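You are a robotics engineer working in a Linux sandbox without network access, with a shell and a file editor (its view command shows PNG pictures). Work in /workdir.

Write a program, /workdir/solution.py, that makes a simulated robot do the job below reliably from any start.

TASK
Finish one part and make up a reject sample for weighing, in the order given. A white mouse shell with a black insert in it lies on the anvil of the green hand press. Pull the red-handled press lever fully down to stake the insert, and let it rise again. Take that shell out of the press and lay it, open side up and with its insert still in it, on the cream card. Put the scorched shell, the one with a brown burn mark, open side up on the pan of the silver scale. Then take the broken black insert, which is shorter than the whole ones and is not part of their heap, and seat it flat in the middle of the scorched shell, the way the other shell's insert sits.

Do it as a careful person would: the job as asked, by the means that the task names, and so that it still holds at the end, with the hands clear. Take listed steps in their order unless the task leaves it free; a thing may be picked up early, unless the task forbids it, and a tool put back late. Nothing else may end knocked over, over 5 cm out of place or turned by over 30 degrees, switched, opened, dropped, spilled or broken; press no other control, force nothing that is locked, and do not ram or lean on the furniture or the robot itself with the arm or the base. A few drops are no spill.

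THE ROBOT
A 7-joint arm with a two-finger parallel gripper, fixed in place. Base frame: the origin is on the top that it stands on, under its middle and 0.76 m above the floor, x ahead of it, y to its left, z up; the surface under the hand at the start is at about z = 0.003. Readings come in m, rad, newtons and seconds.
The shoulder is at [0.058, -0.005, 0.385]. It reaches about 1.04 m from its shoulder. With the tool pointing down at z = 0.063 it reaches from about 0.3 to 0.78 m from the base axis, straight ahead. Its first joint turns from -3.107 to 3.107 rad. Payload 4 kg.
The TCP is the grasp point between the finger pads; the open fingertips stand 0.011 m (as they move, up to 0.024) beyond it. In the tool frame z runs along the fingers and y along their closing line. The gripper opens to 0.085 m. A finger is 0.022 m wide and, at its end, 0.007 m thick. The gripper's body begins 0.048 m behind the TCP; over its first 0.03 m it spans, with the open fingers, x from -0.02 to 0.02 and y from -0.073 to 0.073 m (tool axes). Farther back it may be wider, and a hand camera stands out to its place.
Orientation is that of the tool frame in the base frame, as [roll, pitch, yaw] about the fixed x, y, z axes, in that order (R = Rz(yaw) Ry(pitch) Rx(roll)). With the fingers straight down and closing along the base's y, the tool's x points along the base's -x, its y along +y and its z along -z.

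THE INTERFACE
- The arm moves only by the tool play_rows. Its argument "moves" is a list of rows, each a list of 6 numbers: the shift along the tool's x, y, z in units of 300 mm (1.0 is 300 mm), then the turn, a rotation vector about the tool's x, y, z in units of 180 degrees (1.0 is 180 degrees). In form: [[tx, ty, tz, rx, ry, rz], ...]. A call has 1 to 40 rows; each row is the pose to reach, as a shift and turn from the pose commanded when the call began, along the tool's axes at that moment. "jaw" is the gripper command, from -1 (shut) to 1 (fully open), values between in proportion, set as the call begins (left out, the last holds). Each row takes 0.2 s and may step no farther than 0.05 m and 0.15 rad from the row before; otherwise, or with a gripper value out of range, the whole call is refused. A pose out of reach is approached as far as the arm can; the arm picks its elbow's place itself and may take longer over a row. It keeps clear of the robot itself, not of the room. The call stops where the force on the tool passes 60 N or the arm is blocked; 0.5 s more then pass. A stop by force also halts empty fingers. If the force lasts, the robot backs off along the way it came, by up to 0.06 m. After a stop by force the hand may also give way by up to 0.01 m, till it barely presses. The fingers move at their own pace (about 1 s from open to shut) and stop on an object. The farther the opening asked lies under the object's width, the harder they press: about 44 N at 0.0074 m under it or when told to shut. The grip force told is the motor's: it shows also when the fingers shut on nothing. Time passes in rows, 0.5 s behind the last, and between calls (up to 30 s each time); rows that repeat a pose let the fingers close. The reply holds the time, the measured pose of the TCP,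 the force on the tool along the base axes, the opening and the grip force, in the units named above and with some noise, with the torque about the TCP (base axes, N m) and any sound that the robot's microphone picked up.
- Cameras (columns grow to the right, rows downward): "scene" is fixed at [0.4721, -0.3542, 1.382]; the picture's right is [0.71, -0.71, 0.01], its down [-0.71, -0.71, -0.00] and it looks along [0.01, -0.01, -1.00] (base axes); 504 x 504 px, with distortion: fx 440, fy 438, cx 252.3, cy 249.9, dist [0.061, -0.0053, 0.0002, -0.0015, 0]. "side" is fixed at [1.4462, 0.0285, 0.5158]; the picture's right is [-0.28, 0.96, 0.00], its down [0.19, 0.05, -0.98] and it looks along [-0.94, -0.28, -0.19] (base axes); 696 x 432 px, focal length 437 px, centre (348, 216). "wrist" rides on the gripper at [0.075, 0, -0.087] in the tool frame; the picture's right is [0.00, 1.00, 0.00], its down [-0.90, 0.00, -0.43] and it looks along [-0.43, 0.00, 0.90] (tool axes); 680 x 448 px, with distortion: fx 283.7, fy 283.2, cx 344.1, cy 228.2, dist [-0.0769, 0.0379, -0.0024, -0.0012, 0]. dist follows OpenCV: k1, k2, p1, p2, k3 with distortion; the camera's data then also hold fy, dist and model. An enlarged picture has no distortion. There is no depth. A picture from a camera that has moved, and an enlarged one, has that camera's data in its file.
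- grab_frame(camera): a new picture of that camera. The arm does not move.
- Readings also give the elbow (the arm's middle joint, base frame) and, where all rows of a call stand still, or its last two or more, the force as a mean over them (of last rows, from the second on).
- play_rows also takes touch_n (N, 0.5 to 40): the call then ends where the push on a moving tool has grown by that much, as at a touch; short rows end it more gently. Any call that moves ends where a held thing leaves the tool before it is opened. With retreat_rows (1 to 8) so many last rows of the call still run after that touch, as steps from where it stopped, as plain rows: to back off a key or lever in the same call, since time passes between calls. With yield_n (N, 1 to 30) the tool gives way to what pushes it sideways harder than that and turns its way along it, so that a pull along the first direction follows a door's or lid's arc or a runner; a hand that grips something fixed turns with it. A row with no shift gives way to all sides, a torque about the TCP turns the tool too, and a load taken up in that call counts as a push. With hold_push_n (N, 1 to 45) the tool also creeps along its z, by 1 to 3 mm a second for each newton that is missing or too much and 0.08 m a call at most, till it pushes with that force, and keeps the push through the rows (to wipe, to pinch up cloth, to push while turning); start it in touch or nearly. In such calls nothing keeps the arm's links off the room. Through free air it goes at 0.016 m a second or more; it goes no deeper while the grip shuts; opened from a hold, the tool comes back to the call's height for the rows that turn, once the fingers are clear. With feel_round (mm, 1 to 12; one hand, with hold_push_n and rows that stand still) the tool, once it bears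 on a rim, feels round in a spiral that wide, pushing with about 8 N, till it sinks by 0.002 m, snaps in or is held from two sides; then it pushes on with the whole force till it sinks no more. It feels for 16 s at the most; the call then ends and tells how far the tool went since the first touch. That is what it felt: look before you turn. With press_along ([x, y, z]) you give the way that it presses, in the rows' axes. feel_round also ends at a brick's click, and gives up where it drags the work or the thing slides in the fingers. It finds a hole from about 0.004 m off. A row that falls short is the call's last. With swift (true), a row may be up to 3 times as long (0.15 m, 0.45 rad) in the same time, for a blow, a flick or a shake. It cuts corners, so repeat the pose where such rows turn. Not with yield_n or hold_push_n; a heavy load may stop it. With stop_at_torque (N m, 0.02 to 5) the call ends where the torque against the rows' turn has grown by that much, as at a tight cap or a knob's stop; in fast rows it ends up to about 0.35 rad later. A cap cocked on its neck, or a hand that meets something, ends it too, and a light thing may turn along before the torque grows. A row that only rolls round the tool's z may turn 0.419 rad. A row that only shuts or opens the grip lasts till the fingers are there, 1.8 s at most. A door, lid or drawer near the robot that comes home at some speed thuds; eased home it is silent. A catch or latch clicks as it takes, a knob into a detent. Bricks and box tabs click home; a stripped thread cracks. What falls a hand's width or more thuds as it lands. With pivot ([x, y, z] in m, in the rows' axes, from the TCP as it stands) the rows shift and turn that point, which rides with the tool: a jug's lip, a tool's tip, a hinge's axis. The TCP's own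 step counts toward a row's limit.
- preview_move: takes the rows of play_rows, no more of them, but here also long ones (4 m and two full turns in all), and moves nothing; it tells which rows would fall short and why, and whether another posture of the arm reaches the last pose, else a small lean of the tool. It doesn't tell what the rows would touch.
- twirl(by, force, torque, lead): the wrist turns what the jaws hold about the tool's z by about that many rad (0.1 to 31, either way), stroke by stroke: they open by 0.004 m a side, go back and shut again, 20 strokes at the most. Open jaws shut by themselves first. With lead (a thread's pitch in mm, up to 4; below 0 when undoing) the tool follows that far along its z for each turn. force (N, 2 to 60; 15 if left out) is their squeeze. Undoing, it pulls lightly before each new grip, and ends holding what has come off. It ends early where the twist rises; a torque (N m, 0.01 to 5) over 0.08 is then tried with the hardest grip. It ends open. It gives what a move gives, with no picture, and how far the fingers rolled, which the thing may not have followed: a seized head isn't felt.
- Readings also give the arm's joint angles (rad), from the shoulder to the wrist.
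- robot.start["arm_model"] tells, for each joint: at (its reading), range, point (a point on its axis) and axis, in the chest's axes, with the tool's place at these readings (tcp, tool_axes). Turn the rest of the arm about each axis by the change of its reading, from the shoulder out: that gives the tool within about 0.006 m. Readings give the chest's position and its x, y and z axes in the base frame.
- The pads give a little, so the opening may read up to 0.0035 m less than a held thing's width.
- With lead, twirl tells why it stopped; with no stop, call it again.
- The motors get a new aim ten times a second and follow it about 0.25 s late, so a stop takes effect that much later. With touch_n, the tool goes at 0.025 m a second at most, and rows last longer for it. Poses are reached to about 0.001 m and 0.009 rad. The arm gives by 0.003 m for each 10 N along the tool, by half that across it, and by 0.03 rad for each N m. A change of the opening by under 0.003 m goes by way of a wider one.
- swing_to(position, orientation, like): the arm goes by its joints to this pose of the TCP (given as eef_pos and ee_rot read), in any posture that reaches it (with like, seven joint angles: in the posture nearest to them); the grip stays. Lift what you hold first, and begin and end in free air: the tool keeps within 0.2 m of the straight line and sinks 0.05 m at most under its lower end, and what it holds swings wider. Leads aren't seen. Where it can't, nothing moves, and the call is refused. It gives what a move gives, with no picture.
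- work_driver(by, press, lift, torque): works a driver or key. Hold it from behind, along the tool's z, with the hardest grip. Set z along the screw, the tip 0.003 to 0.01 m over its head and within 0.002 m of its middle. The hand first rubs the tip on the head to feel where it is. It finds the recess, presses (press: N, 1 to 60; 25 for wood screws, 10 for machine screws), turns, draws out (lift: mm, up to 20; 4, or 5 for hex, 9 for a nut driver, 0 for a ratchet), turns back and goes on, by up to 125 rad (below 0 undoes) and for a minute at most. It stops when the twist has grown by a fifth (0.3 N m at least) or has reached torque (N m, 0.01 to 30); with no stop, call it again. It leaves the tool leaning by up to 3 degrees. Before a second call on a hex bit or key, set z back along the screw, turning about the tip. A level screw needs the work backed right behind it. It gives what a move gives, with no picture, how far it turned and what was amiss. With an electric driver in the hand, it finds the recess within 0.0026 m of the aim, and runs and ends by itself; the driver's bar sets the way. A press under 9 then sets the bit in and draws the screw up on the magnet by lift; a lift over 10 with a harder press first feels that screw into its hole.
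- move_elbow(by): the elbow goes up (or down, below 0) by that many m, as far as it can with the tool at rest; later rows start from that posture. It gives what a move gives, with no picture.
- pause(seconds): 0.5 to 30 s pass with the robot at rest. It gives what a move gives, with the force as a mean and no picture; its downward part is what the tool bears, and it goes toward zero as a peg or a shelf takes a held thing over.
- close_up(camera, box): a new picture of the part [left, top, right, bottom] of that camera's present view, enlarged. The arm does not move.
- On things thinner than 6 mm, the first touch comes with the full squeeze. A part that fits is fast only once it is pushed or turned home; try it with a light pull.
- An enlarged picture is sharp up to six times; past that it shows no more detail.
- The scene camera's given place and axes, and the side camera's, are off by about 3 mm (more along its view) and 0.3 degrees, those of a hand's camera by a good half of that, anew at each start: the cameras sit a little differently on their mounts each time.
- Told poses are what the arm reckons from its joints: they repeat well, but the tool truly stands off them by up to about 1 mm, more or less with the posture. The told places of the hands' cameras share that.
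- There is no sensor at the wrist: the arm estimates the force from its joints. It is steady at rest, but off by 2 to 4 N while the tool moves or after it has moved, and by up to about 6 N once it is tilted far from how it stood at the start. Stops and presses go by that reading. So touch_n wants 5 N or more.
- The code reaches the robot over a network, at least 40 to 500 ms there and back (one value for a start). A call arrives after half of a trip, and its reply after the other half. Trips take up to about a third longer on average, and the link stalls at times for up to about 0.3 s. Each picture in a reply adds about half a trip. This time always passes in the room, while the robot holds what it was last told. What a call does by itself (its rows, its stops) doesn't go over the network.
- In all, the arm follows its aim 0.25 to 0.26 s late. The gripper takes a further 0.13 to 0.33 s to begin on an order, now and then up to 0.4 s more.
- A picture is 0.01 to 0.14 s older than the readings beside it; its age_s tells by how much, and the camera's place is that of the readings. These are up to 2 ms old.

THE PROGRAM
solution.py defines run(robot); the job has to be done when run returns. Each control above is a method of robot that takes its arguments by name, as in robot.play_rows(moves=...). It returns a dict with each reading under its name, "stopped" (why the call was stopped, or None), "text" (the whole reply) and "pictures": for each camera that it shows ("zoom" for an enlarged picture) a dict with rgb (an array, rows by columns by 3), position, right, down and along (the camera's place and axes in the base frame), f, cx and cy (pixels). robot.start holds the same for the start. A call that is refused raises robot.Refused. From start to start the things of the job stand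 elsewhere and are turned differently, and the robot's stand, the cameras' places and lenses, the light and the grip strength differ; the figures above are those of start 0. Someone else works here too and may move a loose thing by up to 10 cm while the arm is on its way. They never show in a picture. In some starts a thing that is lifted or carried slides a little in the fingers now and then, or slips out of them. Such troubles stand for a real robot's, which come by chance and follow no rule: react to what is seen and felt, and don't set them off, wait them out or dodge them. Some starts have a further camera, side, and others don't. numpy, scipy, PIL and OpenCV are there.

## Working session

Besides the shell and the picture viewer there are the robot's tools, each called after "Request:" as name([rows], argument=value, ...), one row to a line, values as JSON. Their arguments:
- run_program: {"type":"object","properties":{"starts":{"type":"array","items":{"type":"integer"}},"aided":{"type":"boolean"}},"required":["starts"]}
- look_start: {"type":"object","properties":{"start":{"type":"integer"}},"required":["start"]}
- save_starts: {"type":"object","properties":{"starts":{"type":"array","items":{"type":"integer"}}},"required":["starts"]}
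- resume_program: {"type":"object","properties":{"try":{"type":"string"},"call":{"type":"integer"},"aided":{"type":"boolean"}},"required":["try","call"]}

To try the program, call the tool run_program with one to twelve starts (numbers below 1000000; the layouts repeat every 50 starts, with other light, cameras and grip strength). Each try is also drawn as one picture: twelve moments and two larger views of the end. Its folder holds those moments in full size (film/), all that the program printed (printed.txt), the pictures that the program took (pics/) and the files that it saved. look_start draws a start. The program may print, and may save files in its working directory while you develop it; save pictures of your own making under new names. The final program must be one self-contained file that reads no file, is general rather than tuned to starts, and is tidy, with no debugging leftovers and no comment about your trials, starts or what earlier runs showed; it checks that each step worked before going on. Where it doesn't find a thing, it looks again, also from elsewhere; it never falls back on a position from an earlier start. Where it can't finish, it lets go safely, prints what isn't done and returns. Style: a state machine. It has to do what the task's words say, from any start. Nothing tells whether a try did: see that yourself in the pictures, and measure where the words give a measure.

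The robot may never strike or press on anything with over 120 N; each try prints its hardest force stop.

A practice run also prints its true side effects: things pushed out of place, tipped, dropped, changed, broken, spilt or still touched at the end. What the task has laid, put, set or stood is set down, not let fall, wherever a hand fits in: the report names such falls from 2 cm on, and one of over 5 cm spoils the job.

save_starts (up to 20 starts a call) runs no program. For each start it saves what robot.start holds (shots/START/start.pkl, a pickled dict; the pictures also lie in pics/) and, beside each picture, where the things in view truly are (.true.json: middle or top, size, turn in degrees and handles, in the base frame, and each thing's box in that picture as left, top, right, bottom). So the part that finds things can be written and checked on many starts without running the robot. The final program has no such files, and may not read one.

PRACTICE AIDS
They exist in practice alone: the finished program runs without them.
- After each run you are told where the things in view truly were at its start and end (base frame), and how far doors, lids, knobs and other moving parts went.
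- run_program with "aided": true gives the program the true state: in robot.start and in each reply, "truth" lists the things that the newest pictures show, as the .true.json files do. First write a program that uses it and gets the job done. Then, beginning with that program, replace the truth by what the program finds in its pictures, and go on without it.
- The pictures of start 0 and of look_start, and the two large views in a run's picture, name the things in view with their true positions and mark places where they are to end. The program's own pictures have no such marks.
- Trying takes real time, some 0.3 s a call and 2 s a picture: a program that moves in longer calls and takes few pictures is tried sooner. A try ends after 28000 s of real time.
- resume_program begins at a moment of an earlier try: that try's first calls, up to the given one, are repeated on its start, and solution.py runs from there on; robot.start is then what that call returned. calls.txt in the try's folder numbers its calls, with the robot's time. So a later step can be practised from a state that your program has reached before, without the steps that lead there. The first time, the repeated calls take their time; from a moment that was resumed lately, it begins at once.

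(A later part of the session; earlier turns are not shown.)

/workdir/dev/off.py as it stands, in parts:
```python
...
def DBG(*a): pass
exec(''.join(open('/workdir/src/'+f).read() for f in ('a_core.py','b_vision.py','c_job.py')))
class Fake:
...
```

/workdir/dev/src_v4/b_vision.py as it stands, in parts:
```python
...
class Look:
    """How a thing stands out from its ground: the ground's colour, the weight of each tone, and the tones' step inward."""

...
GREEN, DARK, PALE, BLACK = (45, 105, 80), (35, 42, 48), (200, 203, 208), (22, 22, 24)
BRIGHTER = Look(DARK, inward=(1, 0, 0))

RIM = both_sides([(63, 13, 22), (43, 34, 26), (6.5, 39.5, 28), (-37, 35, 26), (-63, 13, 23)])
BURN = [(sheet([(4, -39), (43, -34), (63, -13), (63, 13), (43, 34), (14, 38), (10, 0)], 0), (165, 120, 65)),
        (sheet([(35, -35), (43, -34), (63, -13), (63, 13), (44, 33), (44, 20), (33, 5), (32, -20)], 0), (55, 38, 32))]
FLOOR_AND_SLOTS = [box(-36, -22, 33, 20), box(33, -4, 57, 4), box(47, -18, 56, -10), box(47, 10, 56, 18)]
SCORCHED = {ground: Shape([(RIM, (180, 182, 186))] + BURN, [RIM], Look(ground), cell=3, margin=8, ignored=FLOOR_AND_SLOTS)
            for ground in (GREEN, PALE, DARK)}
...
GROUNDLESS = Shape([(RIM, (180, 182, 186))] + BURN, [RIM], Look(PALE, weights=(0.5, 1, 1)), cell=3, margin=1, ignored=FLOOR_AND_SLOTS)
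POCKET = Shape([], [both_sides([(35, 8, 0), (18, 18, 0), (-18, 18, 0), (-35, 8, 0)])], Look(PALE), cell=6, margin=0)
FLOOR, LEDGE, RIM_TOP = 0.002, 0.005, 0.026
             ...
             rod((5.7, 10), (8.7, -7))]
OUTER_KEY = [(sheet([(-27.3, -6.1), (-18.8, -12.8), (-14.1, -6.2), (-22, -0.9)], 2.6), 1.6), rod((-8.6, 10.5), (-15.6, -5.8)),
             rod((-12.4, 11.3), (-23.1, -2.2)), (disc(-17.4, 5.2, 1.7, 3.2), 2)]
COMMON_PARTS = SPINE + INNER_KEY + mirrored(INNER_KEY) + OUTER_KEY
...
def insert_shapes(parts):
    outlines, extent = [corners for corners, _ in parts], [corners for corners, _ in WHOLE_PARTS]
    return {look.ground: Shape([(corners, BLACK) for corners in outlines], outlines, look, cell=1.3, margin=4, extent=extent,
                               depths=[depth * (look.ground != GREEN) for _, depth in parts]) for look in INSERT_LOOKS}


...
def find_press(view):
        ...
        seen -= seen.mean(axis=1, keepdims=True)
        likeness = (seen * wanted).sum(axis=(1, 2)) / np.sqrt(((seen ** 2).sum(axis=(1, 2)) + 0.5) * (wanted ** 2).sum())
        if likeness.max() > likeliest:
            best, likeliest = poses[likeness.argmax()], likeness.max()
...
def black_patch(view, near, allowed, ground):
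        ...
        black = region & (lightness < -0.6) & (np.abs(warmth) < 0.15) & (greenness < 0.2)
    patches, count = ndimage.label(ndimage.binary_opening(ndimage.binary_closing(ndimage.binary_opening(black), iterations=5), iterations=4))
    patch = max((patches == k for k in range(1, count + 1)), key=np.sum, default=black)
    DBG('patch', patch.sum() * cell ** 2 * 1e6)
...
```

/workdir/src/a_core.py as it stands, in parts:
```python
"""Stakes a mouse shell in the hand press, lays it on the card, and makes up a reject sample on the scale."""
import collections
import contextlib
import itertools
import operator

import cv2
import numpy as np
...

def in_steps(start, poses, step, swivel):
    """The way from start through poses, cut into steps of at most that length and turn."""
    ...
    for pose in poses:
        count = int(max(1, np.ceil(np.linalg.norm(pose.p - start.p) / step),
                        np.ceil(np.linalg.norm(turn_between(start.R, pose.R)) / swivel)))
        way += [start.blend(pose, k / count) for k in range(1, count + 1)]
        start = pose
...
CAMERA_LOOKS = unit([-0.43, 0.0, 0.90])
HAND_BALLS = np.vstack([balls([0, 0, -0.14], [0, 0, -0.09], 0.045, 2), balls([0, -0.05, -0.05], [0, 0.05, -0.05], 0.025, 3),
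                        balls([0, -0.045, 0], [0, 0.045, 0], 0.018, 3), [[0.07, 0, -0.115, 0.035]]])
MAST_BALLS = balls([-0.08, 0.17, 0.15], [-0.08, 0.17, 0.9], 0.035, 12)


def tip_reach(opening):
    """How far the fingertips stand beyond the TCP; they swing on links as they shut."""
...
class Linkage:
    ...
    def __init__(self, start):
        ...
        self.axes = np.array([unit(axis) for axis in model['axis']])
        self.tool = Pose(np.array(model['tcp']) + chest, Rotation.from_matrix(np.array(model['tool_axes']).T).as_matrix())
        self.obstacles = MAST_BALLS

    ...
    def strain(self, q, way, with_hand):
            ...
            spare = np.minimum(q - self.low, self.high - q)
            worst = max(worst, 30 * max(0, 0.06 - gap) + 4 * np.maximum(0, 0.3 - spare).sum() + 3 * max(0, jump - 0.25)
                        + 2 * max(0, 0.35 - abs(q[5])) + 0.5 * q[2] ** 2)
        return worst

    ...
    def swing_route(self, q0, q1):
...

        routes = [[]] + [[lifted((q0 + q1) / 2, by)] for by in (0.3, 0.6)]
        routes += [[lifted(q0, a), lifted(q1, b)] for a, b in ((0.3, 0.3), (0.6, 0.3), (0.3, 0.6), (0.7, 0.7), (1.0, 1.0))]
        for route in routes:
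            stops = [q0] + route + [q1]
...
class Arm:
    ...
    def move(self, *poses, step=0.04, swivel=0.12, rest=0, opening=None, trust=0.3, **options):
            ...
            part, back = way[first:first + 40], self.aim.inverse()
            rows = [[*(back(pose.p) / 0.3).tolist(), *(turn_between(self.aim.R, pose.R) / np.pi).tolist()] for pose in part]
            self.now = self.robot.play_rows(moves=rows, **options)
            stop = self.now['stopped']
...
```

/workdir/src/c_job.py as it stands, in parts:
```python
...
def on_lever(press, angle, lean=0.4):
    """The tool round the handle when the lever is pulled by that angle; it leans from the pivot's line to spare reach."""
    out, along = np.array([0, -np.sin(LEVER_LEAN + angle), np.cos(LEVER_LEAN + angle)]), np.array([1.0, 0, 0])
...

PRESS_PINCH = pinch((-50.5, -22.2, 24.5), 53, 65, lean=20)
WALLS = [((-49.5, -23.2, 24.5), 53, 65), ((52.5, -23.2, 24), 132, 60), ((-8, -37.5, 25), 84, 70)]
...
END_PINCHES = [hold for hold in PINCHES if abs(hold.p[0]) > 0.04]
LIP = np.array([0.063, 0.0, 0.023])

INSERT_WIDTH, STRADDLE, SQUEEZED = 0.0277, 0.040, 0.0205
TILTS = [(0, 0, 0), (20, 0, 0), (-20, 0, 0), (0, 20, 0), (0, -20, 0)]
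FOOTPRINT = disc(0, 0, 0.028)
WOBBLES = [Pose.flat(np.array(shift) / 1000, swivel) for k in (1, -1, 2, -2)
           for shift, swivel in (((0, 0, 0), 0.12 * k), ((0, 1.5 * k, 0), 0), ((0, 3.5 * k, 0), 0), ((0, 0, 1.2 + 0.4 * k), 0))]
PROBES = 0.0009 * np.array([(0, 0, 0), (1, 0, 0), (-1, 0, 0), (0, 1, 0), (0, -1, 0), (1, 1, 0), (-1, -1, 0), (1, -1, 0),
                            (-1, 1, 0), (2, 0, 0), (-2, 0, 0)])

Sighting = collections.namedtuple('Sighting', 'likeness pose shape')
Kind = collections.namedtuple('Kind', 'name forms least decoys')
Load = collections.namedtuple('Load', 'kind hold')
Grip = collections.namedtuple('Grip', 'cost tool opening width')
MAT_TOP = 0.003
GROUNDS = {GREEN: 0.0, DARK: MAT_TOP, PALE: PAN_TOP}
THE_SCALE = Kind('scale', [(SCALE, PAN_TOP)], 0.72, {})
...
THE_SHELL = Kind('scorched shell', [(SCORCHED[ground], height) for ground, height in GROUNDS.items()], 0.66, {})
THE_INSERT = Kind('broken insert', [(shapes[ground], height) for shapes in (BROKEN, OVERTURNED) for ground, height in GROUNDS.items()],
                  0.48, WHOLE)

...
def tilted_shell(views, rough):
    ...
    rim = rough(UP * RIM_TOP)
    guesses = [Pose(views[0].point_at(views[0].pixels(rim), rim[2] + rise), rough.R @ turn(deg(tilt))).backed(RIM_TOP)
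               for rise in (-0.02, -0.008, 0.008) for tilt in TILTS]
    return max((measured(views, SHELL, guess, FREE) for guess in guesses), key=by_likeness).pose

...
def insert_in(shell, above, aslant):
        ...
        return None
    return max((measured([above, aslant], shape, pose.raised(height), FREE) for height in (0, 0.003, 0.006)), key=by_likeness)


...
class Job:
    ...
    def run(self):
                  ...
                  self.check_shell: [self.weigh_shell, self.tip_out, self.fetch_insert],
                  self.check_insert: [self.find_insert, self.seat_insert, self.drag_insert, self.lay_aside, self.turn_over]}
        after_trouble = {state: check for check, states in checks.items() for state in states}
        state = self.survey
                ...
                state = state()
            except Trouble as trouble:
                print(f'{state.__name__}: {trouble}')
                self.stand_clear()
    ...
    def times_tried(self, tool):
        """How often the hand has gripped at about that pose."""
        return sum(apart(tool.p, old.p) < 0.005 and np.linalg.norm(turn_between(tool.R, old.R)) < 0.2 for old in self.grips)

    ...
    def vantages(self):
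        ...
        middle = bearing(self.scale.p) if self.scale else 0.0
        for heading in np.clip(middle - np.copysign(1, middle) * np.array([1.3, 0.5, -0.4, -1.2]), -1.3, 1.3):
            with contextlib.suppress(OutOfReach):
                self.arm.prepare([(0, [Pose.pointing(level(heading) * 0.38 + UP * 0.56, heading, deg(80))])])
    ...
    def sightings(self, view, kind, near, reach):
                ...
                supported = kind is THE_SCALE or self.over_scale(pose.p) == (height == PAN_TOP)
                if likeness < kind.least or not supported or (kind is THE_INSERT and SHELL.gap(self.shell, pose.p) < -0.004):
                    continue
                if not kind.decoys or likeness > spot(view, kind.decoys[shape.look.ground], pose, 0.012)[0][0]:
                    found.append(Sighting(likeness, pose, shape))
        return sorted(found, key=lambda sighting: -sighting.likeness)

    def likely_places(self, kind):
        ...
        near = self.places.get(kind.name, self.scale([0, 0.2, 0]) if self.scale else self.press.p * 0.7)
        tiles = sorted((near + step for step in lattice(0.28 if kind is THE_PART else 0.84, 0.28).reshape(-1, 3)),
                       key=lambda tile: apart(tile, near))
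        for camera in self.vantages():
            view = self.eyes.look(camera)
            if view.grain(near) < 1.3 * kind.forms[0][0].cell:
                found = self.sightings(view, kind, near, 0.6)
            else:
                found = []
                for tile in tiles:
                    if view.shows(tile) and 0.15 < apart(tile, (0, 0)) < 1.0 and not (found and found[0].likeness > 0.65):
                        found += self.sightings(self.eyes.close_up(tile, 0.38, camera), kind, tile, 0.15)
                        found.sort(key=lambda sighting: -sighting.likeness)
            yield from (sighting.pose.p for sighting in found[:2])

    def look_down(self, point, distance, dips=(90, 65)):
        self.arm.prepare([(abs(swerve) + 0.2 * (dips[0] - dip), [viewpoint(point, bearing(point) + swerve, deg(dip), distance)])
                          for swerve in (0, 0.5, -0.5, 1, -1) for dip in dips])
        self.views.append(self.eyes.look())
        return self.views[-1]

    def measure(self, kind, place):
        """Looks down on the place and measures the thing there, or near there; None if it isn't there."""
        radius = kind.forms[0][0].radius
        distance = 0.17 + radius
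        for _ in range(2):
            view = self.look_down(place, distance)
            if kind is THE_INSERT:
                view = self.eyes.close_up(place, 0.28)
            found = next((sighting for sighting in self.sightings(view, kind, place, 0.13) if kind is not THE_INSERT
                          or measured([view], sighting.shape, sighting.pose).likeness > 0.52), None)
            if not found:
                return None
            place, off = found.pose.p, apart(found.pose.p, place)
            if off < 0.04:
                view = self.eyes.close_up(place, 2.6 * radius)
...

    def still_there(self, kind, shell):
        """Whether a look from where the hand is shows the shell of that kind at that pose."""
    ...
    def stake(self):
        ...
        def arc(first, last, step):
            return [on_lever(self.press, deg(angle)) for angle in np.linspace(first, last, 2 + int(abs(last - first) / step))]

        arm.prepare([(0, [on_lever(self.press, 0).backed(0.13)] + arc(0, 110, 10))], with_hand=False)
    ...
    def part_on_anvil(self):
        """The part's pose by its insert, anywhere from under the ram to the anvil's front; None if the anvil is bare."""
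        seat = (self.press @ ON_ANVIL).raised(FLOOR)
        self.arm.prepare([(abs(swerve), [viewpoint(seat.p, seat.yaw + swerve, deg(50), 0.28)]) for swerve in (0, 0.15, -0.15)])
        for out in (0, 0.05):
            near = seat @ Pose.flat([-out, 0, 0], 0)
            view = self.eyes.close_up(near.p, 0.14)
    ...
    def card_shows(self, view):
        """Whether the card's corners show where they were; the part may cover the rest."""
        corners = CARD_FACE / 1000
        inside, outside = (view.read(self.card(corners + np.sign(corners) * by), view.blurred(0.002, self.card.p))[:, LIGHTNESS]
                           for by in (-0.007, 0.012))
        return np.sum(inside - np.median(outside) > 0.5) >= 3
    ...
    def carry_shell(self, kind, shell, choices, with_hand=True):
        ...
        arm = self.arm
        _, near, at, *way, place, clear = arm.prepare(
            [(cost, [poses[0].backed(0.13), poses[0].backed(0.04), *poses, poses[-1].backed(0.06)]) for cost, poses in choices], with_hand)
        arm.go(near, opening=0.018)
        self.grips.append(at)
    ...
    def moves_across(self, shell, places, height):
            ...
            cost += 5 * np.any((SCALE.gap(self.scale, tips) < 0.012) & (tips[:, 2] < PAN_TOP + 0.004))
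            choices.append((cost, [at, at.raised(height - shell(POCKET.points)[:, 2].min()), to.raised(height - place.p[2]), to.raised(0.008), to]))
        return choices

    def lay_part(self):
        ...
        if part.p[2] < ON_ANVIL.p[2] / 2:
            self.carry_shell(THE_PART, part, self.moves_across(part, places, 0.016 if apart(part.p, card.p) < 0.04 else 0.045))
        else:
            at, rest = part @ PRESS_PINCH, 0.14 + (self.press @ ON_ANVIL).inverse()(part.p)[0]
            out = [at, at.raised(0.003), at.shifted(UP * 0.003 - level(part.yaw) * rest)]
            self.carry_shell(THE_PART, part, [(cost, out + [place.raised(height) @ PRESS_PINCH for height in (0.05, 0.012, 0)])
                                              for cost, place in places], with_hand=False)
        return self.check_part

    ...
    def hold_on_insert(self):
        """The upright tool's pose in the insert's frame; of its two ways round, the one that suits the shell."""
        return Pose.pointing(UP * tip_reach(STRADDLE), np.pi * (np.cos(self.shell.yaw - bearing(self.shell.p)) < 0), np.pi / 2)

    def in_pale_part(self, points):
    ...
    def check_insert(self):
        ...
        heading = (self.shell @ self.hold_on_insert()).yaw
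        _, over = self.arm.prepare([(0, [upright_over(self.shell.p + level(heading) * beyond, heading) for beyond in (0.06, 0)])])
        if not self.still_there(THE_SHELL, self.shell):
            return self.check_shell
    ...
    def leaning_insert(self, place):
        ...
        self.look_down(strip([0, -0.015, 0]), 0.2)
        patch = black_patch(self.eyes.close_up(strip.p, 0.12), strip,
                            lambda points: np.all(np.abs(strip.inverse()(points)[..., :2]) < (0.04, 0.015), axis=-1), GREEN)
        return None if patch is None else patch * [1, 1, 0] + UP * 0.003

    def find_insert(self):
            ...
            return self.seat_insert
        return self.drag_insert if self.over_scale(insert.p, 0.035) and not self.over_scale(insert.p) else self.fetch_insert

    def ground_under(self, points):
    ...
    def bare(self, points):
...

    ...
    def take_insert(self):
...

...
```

```bash
cd /workdir; cat > /tmp/tidy.py <<'EOF'
def sub(f,a,b):
    f='src/'+f; s=open(f).read(); assert s.count(a)==1,(f,a,s.count(a)); open(f,'w').write(s.replace(a,b))
A,B,C='a_core.py','b_vision.py','c_job.py'
sub(A,'''"""Stakes a mouse shell in the hand press, lays it on the card, and makes up a reject sample on the scale."""
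''','''"""Stakes a mouse shell in the hand press, lays it on the card, and makes up a reject sample on the scale.

Things are found by matching drawings of them to the pictures. The job is a state machine (class Job) in which a look
follows every step; a thing that has slipped, or that someone has moved, is sought and taken up again.
Lengths are in m and angles in rad, except where a drawing's corners are given in mm.
"""
''')
sub(A,'''HAND_BALLS = np.vstack([balls([0, 0, -0.14], [0, 0, -0.09], 0.045, 2), balls([0, -0.05, -0.05], [0, 0.05, -0.05], 0.025, 3),
                        balls([0, -0.045, 0], [0, 0.045, 0], 0.018, 3), [[0.07, 0, -0.115, 0.035]]])
MAST_BALLS''','''HAND_BALLS = np.vstack([balls([0, 0, -0.14], [0, 0, -0.09], 0.045, 2),
                        balls([0, -0.05, -0.05], [0, 0.05, -0.05], 0.025, 3),
                        balls([0, -0.045, 0], [0, 0.045, 0], 0.018, 3),
                        [[0.07, 0, -0.115, 0.035]]])
# The mast on the robot's own base plate.
MAST_BALLS''')
sub(A,'''        self.tool = Pose(np.array(model['tcp']) + chest, Rotation.from_matrix(np.array(model['tool_axes']).T).as_matrix())
''','''        tool_axes = Rotation.from_matrix(np.array(model['tool_axes']).T).as_matrix()
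        self.tool = Pose(np.array(model['tcp']) + chest, tool_axes)
''')
sub(A,'''            worst = max(worst, 30 * max(0, 0.06 - gap) + 4 * np.maximum(0, 0.3 - spare).sum() + 3 * max(0, jump - 0.25)
                        + 2 * max(0, 0.35 - abs(q[5])) + 0.5 * q[2] ** 2)
''','''            worst = max(worst, 30 * max(0, 0.06 - gap) + 4 * np.maximum(0, 0.3 - spare).sum()
                        + 3 * max(0, jump - 0.25) + 2 * max(0, 0.35 - abs(q[5])) + 0.5 * q[2] ** 2)
''')
sub(A,'''        routes = [[]] + [[lifted((q0 + q1) / 2, by)] for by in (0.3, 0.6)]
        routes += [[lifted(q0, a), lifted(q1, b)] for a, b in ((0.3, 0.3), (0.6, 0.3), (0.3, 0.6), (0.7, 0.7), (1.0, 1.0))]
''','''        lifts = (0.3, 0.3), (0.6, 0.3), (0.3, 0.6), (0.7, 0.7), (1.0, 1.0)
        routes = [[]] + [[lifted((q0 + q1) / 2, by)] for by in (0.3, 0.6)]
        routes += [[lifted(q0, a), lifted(q1, b)] for a, b in lifts]
''')
sub(A,'''            rows = [[*(back(pose.p) / 0.3).tolist(), *(turn_between(self.aim.R, pose.R) / np.pi).tolist()] for pose in part]
''','''            rows = [np.r_[back(pose.p) / 0.3, turn_between(self.aim.R, pose.R) / np.pi].tolist() for pose in part]
''')

sub(B,'''    """How a thing stands out from its ground: the ground's colour, the weight of each tone, and the tones' step inward."""''',
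 '''    """How a thing stands out: its ground's colour, the weight of each tone, and the tones' step from outside in."""''')
sub(B,'''BURN = [(sheet([(4, -39), (43, -34), (63, -13), (63, 13), (43, 34), (14, 38), (10, 0)], 0), (165, 120, 65)),''','''BURN = [(sheet([(4, -39), (43, -34), (63, -13), (63, 13), (43, 34), (14, 38), (10, 0)], 0), (165, 120, 65)),''')
s=open('src/'+B).read()
a=s.index('SCORCHED = {'); b=s.index('POCKET = ')
s=s[:a]+'''

def scorched(white, look, margin):
    return Shape([(RIM, white)] + BURN, [RIM], look, cell=3, margin=margin, ignored=FLOOR_AND_SLOTS)


SCORCHED = {ground: scorched(SHELL_WHITE, Look(ground), margin=8) for ground in (GREEN, PALE, DARK)}
SHELL = SCORCHED[GREEN]
# The burn's warm colour alone: it shows also where the black fingers hide a part of the shell.
BURN_MARK = scorched(PALE, Look(PALE, weights=(0, 1, 0)), margin=8)
# The shell without its surroundings, for when it lies across two grounds.
GROUNDLESS = scorched(SHELL_WHITE, Look(PALE, weights=(0.5, 1, 1)), margin=1)
'''+s[b:]
open('src/'+B,'w').write(s)
sub(B,'''BRIGHTER = Look(DARK, inward=(1, 0, 0))

RIM =''','''BRIGHTER = Look(DARK, inward=(1, 0, 0))

# A shell's frame lies under its middle, with x toward the end that the scorched one has burnt.
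SHELL_WHITE = (180, 182, 186)
RIM =''')
sub(B,'''OUTER_KEY = [(sheet([(-27.3, -6.1), (-18.8, -12.8), (-14.1, -6.2), (-22, -0.9)], 2.6), 1.6), rod((-8.6, 10.5), (-15.6, -5.8)),
             rod((-12.4, 11.3), (-23.1, -2.2)), (disc(-17.4, 5.2, 1.7, 3.2), 2)]''','''OUTER_KEY = [(sheet([(-27.3, -6.1), (-18.8, -12.8), (-14.1, -6.2), (-22, -0.9)], 2.6), 1.6),
             rod((-8.6, 10.5), (-15.6, -5.8)), rod((-12.4, 11.3), (-23.1, -2.2)), (disc(-17.4, 5.2, 1.7, 3.2), 2)]''')
sub(B,'''    return {look.ground: Shape([(corners, BLACK) for corners in outlines], outlines, look, cell=1.3, margin=4, extent=extent,
                               depths=[depth * (look.ground != GREEN) for _, depth in parts]) for look in INSERT_LOOKS}
''','''    patches = [(corners, BLACK) for corners in outlines]
    return {look.ground: Shape(patches, outlines, look, cell=1.3, margin=4, extent=extent,
                               depths=[depth * (look.ground != GREEN) for _, depth in parts]) for look in INSERT_LOOKS}
''')
sub(B,'''        likeness = (seen * wanted).sum(axis=(1, 2)) / np.sqrt(((seen ** 2).sum(axis=(1, 2)) + 0.5) * (wanted ** 2).sum())
''','''        scatter = (seen ** 2).sum(axis=(1, 2)) + 0.5
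        likeness = (seen * wanted).sum(axis=(1, 2)) / np.sqrt(scatter * (wanted ** 2).sum())
''')
sub(B,'''    patches, count = ndimage.label(ndimage.binary_opening(ndimage.binary_closing(ndimage.binary_opening(black), iterations=5), iterations=4))
''','''    solid = ndimage.binary_closing(ndimage.binary_opening(black), iterations=5)
    patches, count = ndimage.label(ndimage.binary_opening(solid, iterations=4))
''')

sub(C,'''    """The tool round the handle when the lever is pulled by that angle; it leans from the pivot's line to spare reach."""''',
 '''    """The tool round the handle of the lever pulled by that angle; it leans from the pivot's line to spare reach."""''')
sub(C,'''PRESS_PINCH = pinch(''','''# Places on a shell's rim (mm), each with the heading and the slope of the wall there (degrees).
PRESS_PINCH = pinch(''')
sub(C,'''           for shift, swivel in (((0, 0, 0), 0.12 * k), ((0, 1.5 * k, 0), 0), ((0, 3.5 * k, 0), 0), ((0, 0, 1.2 + 0.4 * k), 0))]
PROBES = 0.0009 * np.array([(0, 0, 0), (1, 0, 0), (-1, 0, 0), (0, 1, 0), (0, -1, 0), (1, 1, 0), (-1, -1, 0), (1, -1, 0),
                            (-1, 1, 0), (2, 0, 0), (-2, 0, 0)])

Sighting =''','''           for shift, swivel in (((0, 0, 0), 0.12 * k), ((0, 1.5 * k, 0), 0), ((0, 3.5 * k, 0), 0),
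                                 ((0, 0, 1.2 + 0.4 * k), 0))]
# Offsets from the seat at which the insert is tried, in turn, till it sinks over the pins.
PROBES = 0.0009 * np.array([(0, 0, 0), (1, 0, 0), (-1, 0, 0), (0, 1, 0), (0, -1, 0), (1, 1, 0), (-1, -1, 0), (1, -1, 0),
                            (-1, 1, 0), (2, 0, 0), (-2, 0, 0)])


# ---------------------------------------------------------------- the things of the job

Sighting =''')
sub(C,'''Kind = collections.namedtuple('Kind', 'name forms least decoys')
Load = collections.namedtuple('Load', 'kind hold')
Grip = collections.namedtuple('Grip', 'cost tool opening width')
MAT_TOP''','''# forms: (shape, the height it lies at); least: the likeness it must show; decoys: shapes it must not be taken for.
Kind = collections.namedtuple('Kind', 'name forms least decoys')
# hold: the tool's pose in the frame of the thing held.
Load = collections.namedtuple('Load', 'kind hold')
Grip = collections.namedtuple('Grip', 'cost tool opening width')

MAT_TOP''')
sub(C,'''THE_INSERT = Kind('broken insert', [(shapes[ground], height) for shapes in (BROKEN, OVERTURNED) for ground, height in GROUNDS.items()],
                  0.48, WHOLE)''','''THE_INSERT = Kind('broken insert', [(shapes[ground], height) for shapes in (BROKEN, OVERTURNED)
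                                    for ground, height in GROUNDS.items()], 0.48, WHOLE)''')
sub(C,'''    guesses = [Pose(views[0].point_at(views[0].pixels(rim), rim[2] + rise), rough.R @ turn(deg(tilt))).backed(RIM_TOP)
               for rise in (-0.02, -0.008, 0.008) for tilt in TILTS]
''','''    middles = [views[0].point_at(views[0].pixels(rim), rim[2] + rise) for rise in (-0.02, -0.008, 0.008)]
    guesses = [Pose(middle, rough.R @ turn(deg(tilt))).backed(RIM_TOP) for middle in middles for tilt in TILTS]
''')
sub(C,'''    return max((measured([above, aslant], shape, pose.raised(height), FREE) for height in (0, 0.003, 0.006)), key=by_likeness)
''','''    fits = [measured([above, aslant], shape, pose.raised(height), FREE) for height in (0, 0.003, 0.006)]
    return max(fits, key=by_likeness)
''')
sub(C,'''                  self.check_insert: [self.find_insert, self.seat_insert, self.drag_insert, self.lay_aside, self.turn_over]}''',
'''                  self.check_insert: [self.find_insert, self.seat_insert, self.drag_insert, self.lay_aside,
                                      self.turn_over]}''')
sub(C,'''            except Trouble as trouble:
                print(f'{state.__name__}: {trouble}')''','''            except (Trouble, self.arm.robot.Refused) as trouble:
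                print(f'{state.__name__}: {trouble}')''')
sub(C,'''        return sum(apart(tool.p, old.p) < 0.005 and np.linalg.norm(turn_between(tool.R, old.R)) < 0.2 for old in self.grips)''',
'''        return sum(apart(tool.p, old.p) < 0.005 and angle_between(tool, old) < 0.2 for old in self.grips)''')
sub(C,'''np.linalg.norm(turn_between(grip.tool.R, other.tool.R)) > 0.3''','''angle_between(grip.tool, other.tool) > 0.3''')
sub(A,'''        count = int(max(1, np.ceil(np.linalg.norm(pose.p - start.p) / step),
                        np.ceil(np.linalg.norm(turn_between(start.R, pose.R)) / swivel)))
''','''        count = int(np.ceil(max(1, np.linalg.norm(pose.p - start.p) / step, angle_between(start, pose) / swivel)))
''')
sub(A,'''def in_steps(''','''def angle_between(a, b):
    """How far two poses are turned from each other."""
    return float(np.linalg.norm(turn_between(a.R, b.R)))


def in_steps(''')
sub(C,'''        for heading in np.clip(middle - np.copysign(1, middle) * np.array([1.3, 0.5, -0.4, -1.2]), -1.3, 1.3):
''','''        swerves = -np.copysign(1, middle) * np.array([1.3, 0.5, -0.4, -1.2])
        for heading in np.clip(middle + swerves, -1.3, 1.3):
''')
sub(C,'''                if likeness < kind.least or not supported or (kind is THE_INSERT and SHELL.gap(self.shell, pose.p) < -0.004):
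''','''                in_shell = kind is THE_INSERT and SHELL.gap(self.shell, pose.p) < -0.004
                if likeness < kind.least or in_shell or not supported:
''')
sub(C,'''        return sorted(found, key=lambda sighting: -sighting.likeness)
''','''        return sorted(found, key=by_likeness, reverse=True)

    def scan(self, camera, kind, near):
        """Sightings of a thing in the camera's picture, or in enlarged parts of it if the thing is too small there."""
        view = self.eyes.look(camera)
        if view.grain(near) < 1.3 * kind.forms[0][0].cell:
            return self.sightings(view, kind, near, 0.6)
        found, tiles = [], near + lattice(0.28 if kind is THE_PART else 0.84, 0.28).reshape(-1, 3)
        for tile in sorted(tiles, key=lambda tile: apart(tile, near)):
            if view.shows(tile) and 0.15 < apart(tile, (0, 0)) < 1.0:
                found += self.sightings(self.eyes.close_up(tile, 0.38, camera), kind, tile, 0.15)
                if any(sighting.likeness > 0.65 for sighting in found):
                    break
        return sorted(found, key=by_likeness, reverse=True)
''')
s=open('src/'+C).read()
a=s.index('        tiles = sorted((near + step'); b=s.index('    def still_there(')
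s=s[:a]+'''        for camera in self.vantages():
            yield from (sighting.pose.p for sighting in self.scan(camera, kind, near)[:2])

    def look_down(self, point, distance):
        self.arm.prepare([(abs(swerve) + 0.2 * (90 - dip),
                           [viewpoint(point, bearing(point) + swerve, deg(dip), distance)])
                          for swerve in (0, 0.5, -0.5, 1, -1) for dip in (90, 65)])
        self.views.append(self.eyes.look())
        return self.views[-1]

    def measure(self, kind, place):
        """Looks down on the place and measures the thing there, or near there; None if it isn't there."""
        radius = kind.forms[0][0].radius
        for _ in range(2):
            view = self.look_down(place, 0.17 + radius)
            if kind is THE_INSERT:
                view = self.eyes.close_up(place, 0.28)
            found = next((pose for _, pose, shape in self.sightings(view, kind, place, 0.13)
                          if kind is not THE_INSERT or measured([view], shape, pose).likeness > 0.52), None)
            if not found:
                return None
            place, off = found.p, apart(found.p, place)
            if off < 0.04:
                view = self.eyes.close_up(place, 2.6 * radius)
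                fitted = [(likeness, measured([view], shape, pose))
                          for likeness, pose, shape in self.sightings(view, kind, place, 0.012)]
                if fitted:
                    self.places[kind.name] = place
                    return max(fitted, key=lambda pair: pair[0] + pair[1].likeness)[1]
        return None

'''+s[b:]
open('src/'+C,'w').write(s)
sub(C,'''            return [on_lever(self.press, deg(angle)) for angle in np.linspace(first, last, 2 + int(abs(last - first) / step))]
''','''            angles = np.linspace(first, last, 2 + int(abs(last - first) / step))
            return [on_lever(self.press, angle) for angle in deg(angles)]
''')
sub(C,'''        """The part's pose by its insert, anywhere from under the ram to the anvil's front; None if the anvil is bare."""''',
'''        """The part's pose by its insert, anywhere from under the ram to the anvil's front; None if it isn't there."""''')
sub(C,'''        self.arm.prepare([(abs(swerve), [viewpoint(seat.p, seat.yaw + swerve, deg(50), 0.28)]) for swerve in (0, 0.15, -0.15)])
''','''        self.arm.prepare([(abs(swerve), [viewpoint(seat.p, seat.yaw + swerve, deg(50), 0.28)])
                          for swerve in (0, 0.15, -0.15)])
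''')
sub(C,'''        corners = CARD_FACE / 1000
        inside, outside = (view.read(self.card(corners + np.sign(corners) * by), view.blurred(0.002, self.card.p))[:, LIGHTNESS]
''','''        corners, image = CARD_FACE / 1000, view.blurred(0.002, self.card.p)
        inside, outside = (view.read(self.card(corners + np.sign(corners) * by), image)[:, LIGHTNESS]
''')
sub(C,'''        _, near, at, *way, place, clear = arm.prepare(
            [(cost, [poses[0].backed(0.13), poses[0].backed(0.04), *poses, poses[-1].backed(0.06)]) for cost, poses in choices], with_hand)
''','''        whole_ways = [(cost, [poses[0].backed(0.13), poses[0].backed(0.04), *poses, poses[-1].backed(0.06)])
                      for cost, poses in choices]
        _, near, at, *way, place, clear = arm.prepare(whole_ways, with_hand)
''')
sub(C,'''            choices.append((cost, [at, at.raised(height - shell(POCKET.points)[:, 2].min()), to.raised(height - place.p[2]), to.raised(0.008), to]))
''','''            lifted = at.raised(height - shell(POCKET.points)[:, 2].min())
            choices.append((cost, [at, lifted, to.raised(height - place.p[2]), to.raised(0.008), to]))
''')
sub(C,'''            self.carry_shell(THE_PART, part, self.moves_across(part, places, 0.016 if apart(part.p, card.p) < 0.04 else 0.045))
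''','''            height = 0.016 if apart(part.p, card.p) < 0.04 else 0.045
            self.carry_shell(THE_PART, part, self.moves_across(part, places, height))
''')
sub(C,'''            self.carry_shell(THE_PART, part, [(cost, out + [place.raised(height) @ PRESS_PINCH for height in (0.05, 0.012, 0)])
                                              for cost, place in places], with_hand=False)
''','''            choices = [(cost, out + [place.raised(height) @ PRESS_PINCH for height in (0.05, 0.012, 0)])
                       for cost, place in places]
            self.carry_shell(THE_PART, part, choices, with_hand=False)
''')
sub(C,'''        return Pose.pointing(UP * tip_reach(STRADDLE), np.pi * (np.cos(self.shell.yaw - bearing(self.shell.p)) < 0), np.pi / 2)
''','''        reversed_shell = np.cos(self.shell.yaw - bearing(self.shell.p)) < 0
        return Pose.pointing(UP * tip_reach(STRADDLE), np.pi * reversed_shell, np.pi / 2)
''')
sub(C,'''        _, over = self.arm.prepare([(0, [upright_over(self.shell.p + level(heading) * beyond, heading) for beyond in (0.06, 0)])])
''','''        stations = [upright_over(self.shell.p + level(heading) * beyond, heading) for beyond in (0.06, 0)]
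        _, over = self.arm.prepare([(0, stations)])
''')
sub(C,'''        patch = black_patch(self.eyes.close_up(strip.p, 0.12), strip,
                            lambda points: np.all(np.abs(strip.inverse()(points)[..., :2]) < (0.04, 0.015), axis=-1), GREEN)
''','''
        def on_strip(points):
            return np.all(np.abs(strip.inverse()(points)[..., :2]) < (0.04, 0.015), axis=-1)

        patch = black_patch(self.eyes.close_up(strip.p, 0.12), strip, on_strip, GREEN)
''')
sub(C,'''        return self.drag_insert if self.over_scale(insert.p, 0.035) and not self.over_scale(insert.p) else self.fetch_insert
''','''        beside_scale = self.over_scale(insert.p, 0.035) and not self.over_scale(insert.p)
        return self.drag_insert if beside_scale else self.fetch_insert
''')
sub(C,'''        return np.any([(view.read(points, view.blurred(0.003, self.scale.p))[..., GREENNESS] > 0.22) & view.shows(points)
                       for view in self.views], axis=0)
''','''        return np.any([(view.read(points, view.blurred(0.003, self.scale.p))[..., GREENNESS] > 0.22)
                       & view.shows(points) for view in self.views], axis=0)
''')
sub(C,'''        stops = [Pose.flat(start.p + (gate - start.p) * share, start.yaw + swivel * share) for share in (0.25, 0.5, 0.75, 1)]
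''','''        stops = [Pose.flat(start.p + (gate - start.p) * share, start.yaw + swivel * share)
                 for share in (0.25, 0.5, 0.75, 1)]
''')
sub(C,'''        choices = [(0.01 * len(way), [upright_over(insert.p, (insert @ hold).yaw), insert @ hold] + [pose @ hold for pose in way[::3]])
                   for way in ways]
''','''        approach = [upright_over(insert.p, (insert @ hold).yaw), insert @ hold]
        choices = [(0.01 * len(way), approach + [pose @ hold for pose in way[::3]]) for way in ways]
''')
sub(C,'''        grips = filter(None, (self.grip_on(outline, slanting(under + level(heading) * aside, heading, deg(pitch)))
                              for heading in ALL_ROUND[:24] for aside in np.linspace(-0.02, 0.02, 17) for pitch in (90, 60, 120)))
        distinct = []
''','''        tools = [slanting(under + level(heading) * aside, heading, deg(pitch))
                 for heading in ALL_ROUND[:24] for aside in np.linspace(-0.02, 0.02, 17) for pitch in (90, 60, 120)]
        grips, distinct = filter(None, (self.grip_on(outline, tool) for tool in tools)), []
''')
sub(C,'''        tools = [(grip.cost + self.times_tried(grip.tool) + 0.2 * (tool.R[2, 0] < -0.1), tool, grip) for grip in grips[:6]
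                 for tool in (grip.tool, grip.tool @ Pose.flat([0, 0, 0], np.pi))]
        _, at, _ = self.arm.prepare([(5 * cost, [tool.raised(0.08), tool, tool.shifted(self.scale.R[:, 1] * 0.05 + UP * 0.03)])
                                     for cost, tool, _ in tools])
''','''        tools = [(grip.cost + self.times_tried(grip.tool) + 0.2 * (tool.R[2, 0] < -0.1), tool, grip)
                 for grip in grips[:6] for tool in (grip.tool, grip.tool @ HALF_TURN)]
        away = self.scale.R[:, 1] * 0.05 + UP * 0.03
        choices = [(5 * cost, [tool.raised(0.08), tool, tool.shifted(away)]) for cost, tool, _ in tools]
        _, at, _ = self.arm.prepare(choices)
''')
sub(C,'''        _, at, _ = arm.prepare([(0, [at.raised(0.08), at, at.shifted(outward * 0.06)])
                                for at in (tool, tool @ Pose.flat([0, 0, 0], np.pi))])
''','''        choices = [(0, [at.raised(0.08), at, at.shifted(outward * 0.06)]) for at in (tool, tool @ HALF_TURN)]
        _, at, _ = arm.prepare(choices)
''')
sub(C,'''LIP = np.array([0.063, 0.0, 0.023])
''','''LIP = np.array([0.063, 0.0, 0.023])
# The shell's tilt (degrees) and the height of its lip, stage by stage, as it is tipped out and righted.
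TIPPING = (0, 0.055), (35, 0.028), (70, 0.008), (105, 0.008), (105, 0.03), (0, 0.06)
HALF_TURN = Pose.flat([0, 0, 0], np.pi)
''')
sub(C,'''            lip = Pose.flat(LIP * [end, 1, 1], 0)
            tipped = [Pose(goal + UP * height, turn(UP * (shell.yaw + swivel)) @ turn([0, end * deg(angle), 0])) @ lip.inverse()
                      for angle, height in ((0, 0.055), (35, 0.028), (70, 0.008), (105, 0.008), (105, 0.03), (0, 0.06))]
''','''            lip, facing = Pose.flat(LIP * [end, 1, 1], 0), turn(UP * (shell.yaw + swivel))
            tipped = [Pose(goal + UP * height, facing @ turn([0, end * deg(angle), 0])) @ lip.inverse()
                      for angle, height in TIPPING]
''')
sub(C,'''            under_hand = Pose.flat(insert.p, last_heading)([(-x, y, 0) for x in (0.06, 0.1, 0.14, 0.18) for y in (-0.04, 0, 0.04)])
            choices.append((0.3 * abs(wrap(swerve)) + 3 * np.mean(~self.bare(under_hand)),
                            [at.raised(0.06), at, at.raised(0.02), Pose.pointing(down.p, last_heading, np.pi / 2), down]))
''','''            upright = Pose.pointing(down.p, last_heading, np.pi / 2)
            clutter = np.mean(~self.bare(Pose.flat(insert.p, last_heading)(UNDER_LOW_HAND)))
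            way = [at.raised(0.06), at, at.raised(0.02), upright, down]
            choices.append((0.3 * abs(wrap(swerve)) + 3 * clutter, way))
''')
sub(C,'''FOOTPRINT = disc(0, 0, 0.028)
''','''FOOTPRINT = disc(0, 0, 0.028)
UNDER_LOW_HAND = [(-x, y, 0) for x in (0.06, 0.1, 0.14, 0.18) for y in (-0.04, 0, 0.04)]
''')
sub(C,'''        if self.card_shows(self.views[-1]) and self.still_there(THE_PART, self.part) and self.still_there(THE_SHELL, self.shell):
            return None
        return self.check_part
''','''        in_place = (self.card_shows(self.views[-1]) and self.still_there(THE_PART, self.part)
                    and self.still_there(THE_SHELL, self.shell))
        return None if in_place else self.check_part
''')
EOF
python3 /tmp/tidy.py && cat > dev/final.sh <<'EOF'
cd /workdir; cat src/a_core.py src/b_vision.py src/c_job.py | grep -v "DBG(" > solution.py
python3 -c "import ast;ast.parse(open('/workdir/solution.py').read())"; awk 'length>120{print FILENAME":"FNR": "length}' solution.py; wc solution.py
EOF
sh dev/final.sh; grep -n "optimize\|operator\.\|contextlib\.\|itertools\.\|collections\." solution.py | awk -F: '{print $1}' | wc -l; grep -n "optimize" solution.py
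```

```text
 1542  9024 77446 solution.py
17
14:from scipy import ndimage, optimize
```

```bash
cd /workdir; sed -i 's/from scipy import ndimage, optimize/from scipy import ndimage/' src/a_core.py; sh dev/final.sh; python3 - <<'EOF'
# poor man's pyflakes: undefined globals and unused locals
import ast,builtins,symtable
s=open('/workdir/solution.py').read(); top=symtable.symtable(s,'s','exec')
G={x.get_name() for x in top.get_symbols() if x.is_assigned() or x.is_imported() or x.is_namespace()}
def walk(t):
    for x in t.get_symbols():
        if x.is_global() and x.is_referenced() and x.get_name() not in G and not hasattr(builtins,x.get_name()): print('undefined',t.get_name(),x.get_name())
    for c in t.get_children(): walk(c)
walk(top)
for f in ast.walk(ast.parse(s)):
    if isinstance(f,ast.FunctionDef):
        st={n.id for n in ast.walk(f) if isinstance(n,ast.Name) and isinstance(n.ctx,ast.Store)}|{a.arg for a in f.args.args}
        ld={n.id for n in ast.walk(f) if isinstance(n,ast.Name) and isinstance(n.ctx,ast.Load)}
        u=st-ld-{'_'}
        if u: print('unused',f.name,u)
EOF
sed -n '/^class Job/,/^    def look_down/p' solution.py
```

```text
 1542  9023 77436 solution.py
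class Job:
    """A state machine: each state does one step, checks it, and returns the next state."""

    def __init__(self, robot):
        self.arm = Arm(robot)
        self.eyes = Eyes(robot, self.arm)
        self.press = self.scale = self.card = self.part = self.shell = self.insert = self.outline = None
        self.staked = False
        self.load = None
        self.places = {}
        self.grips = []
        self.views = collections.deque(maxlen=6)
        self.tries = collections.Counter()
        self.steps_done = 0

    def run(self):
        checks = {self.survey: [self.stake],
                  self.check_part: [self.lay_part],
                  self.check_shell: [self.weigh_shell, self.tip_out, self.fetch_insert],
                  self.check_insert: [self.find_insert, self.seat_insert, self.drag_insert, self.lay_aside,
                                      self.turn_over]}
        after_trouble = {state: check for check, states in checks.items() for state in states}
        state = self.survey
        while state and self.tries[state] < MOST_TRIES:
            self.tries[state] += 1
            try:
                state = state()
            except (Trouble, self.arm.robot.Refused) as trouble:
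                print(f'{state.__name__}: {trouble}')
                self.stand_clear()
                state = after_trouble.get(state, state)
        self.stand_clear()
        print('Not done: ' + ', '.join(STEPS[self.steps_done:]) if state else 'Done.')

    def take_on(self, kind, pose):
        """Notes that the hand holds the thing at that pose."""
        self.load = Load(kind, pose.inverse() @ self.arm.pose)

    def let_go(self, opening):
        if self.load:
            self.places[self.load.kind.name] = (self.arm.pose @ self.load.hold.inverse()).p * [1, 1, 0]
        self.load = None
        self.arm.grip(opening)

    def times_tried(self, tool):
        """How often the hand has gripped at about that pose."""
        return sum(apart(tool.p, old.p) < 0.005 and angle_between(tool, old) < 0.2 for old in self.grips)

    def stand_clear(self):
        """Sets down what the hand holds, and draws back."""
        arm = self.arm
        try:
            if self.load and arm.now['grip_force'] > 5 and arm.opening > 0.001:
                arm.touch(arm.aim.raised(-0.16), step=0.005)
        except Trouble as trouble:
            print(trouble)
        self.let_go(arm.opening + 0.008)
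        arm.move(arm.aim.backed(0.06), step=0.015)
        arm.move(arm.aim.backed(0.03), opening=FULL_OPENING)

    # ------------------------------------------------------------ looking for things

    def vantages(self):
        """Names cameras to search with, moving the arm out of the way and to new lookouts in between."""
        yield 'scene'
        middle = bearing(self.scale.p) if self.scale else 0.0
        swerves = -np.copysign(1, middle) * np.array([1.3, 0.5, -0.4, -1.2])
        for heading in np.clip(middle + swerves, -1.3, 1.3):
            with contextlib.suppress(OutOfReach):
                self.arm.prepare([(0, [Pose.pointing(level(heading) * 0.38 + UP * 0.56, heading, deg(80))])])
                yield from ('scene', 'wrist')

    def over_scale(self, point, margin=0.0):
        return self.scale is not None and SCALE.gap(self.scale, np.array([*point[:2], PAN_TOP])) < margin

    def sightings(self, view, kind, near, reach):
        """Where the view shows a thing of that kind within reach of a point, the likeliest first."""
        found = []
        for shape, height in kind.forms:
            for likeness, pose in spot(view, shape, Pose.flat([*near[:2], height], 0), reach, count=3):
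                supported = kind is THE_SCALE or self.over_scale(pose.p) == (height == PAN_TOP)
                in_shell = kind is THE_INSERT and SHELL.gap(self.shell, pose.p) < -0.004
                if likeness < kind.least or in_shell or not supported:
                    continue
                if not kind.decoys or likeness > spot(view, kind.decoys[shape.look.ground], pose, 0.012)[0][0]:
                    found.append(Sighting(likeness, pose, shape))
        return sorted(found, key=by_likeness, reverse=True)

    def scan(self, camera, kind, near):
        """Sightings of a thing in the camera's picture, or in enlarged parts of it if the thing is too small there."""
        view = self.eyes.look(camera)
        if view.grain(near) < 1.3 * kind.forms[0][0].cell:
            return self.sightings(view, kind, near, 0.6)
        found, tiles = [], near + lattice(0.28 if kind is THE_PART else 0.84, 0.28).reshape(-1, 3)
        for tile in sorted(tiles, key=lambda tile: apart(tile, near)):
            if view.shows(tile) and 0.15 < apart(tile, (0, 0)) < 1.0:
                found += self.sightings(self.eyes.close_up(tile, 0.38, camera), kind, tile, 0.15)
                if any(sighting.likeness > 0.65 for sighting in found):
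                    break
        return sorted(found, key=by_likeness, reverse=True)

    def likely_places(self, kind):
        """Where to look for a thing: where it last was, then wherever it shows from afar."""
        if kind.name in self.places:
            yield self.places[kind.name]
        near = self.places.get(kind.name, self.scale([0, 0.2, 0]) if self.scale else self.press.p * 0.7)
        for camera in self.vantages():
            yield from (sighting.pose.p for sighting in self.scan(camera, kind, near)[:2])

    def look_down(self, point, distance):
```

```bash
cd /workdir; cp -r src dev/src_v5; sh dev/build.sh
```

```text
(no output)
```

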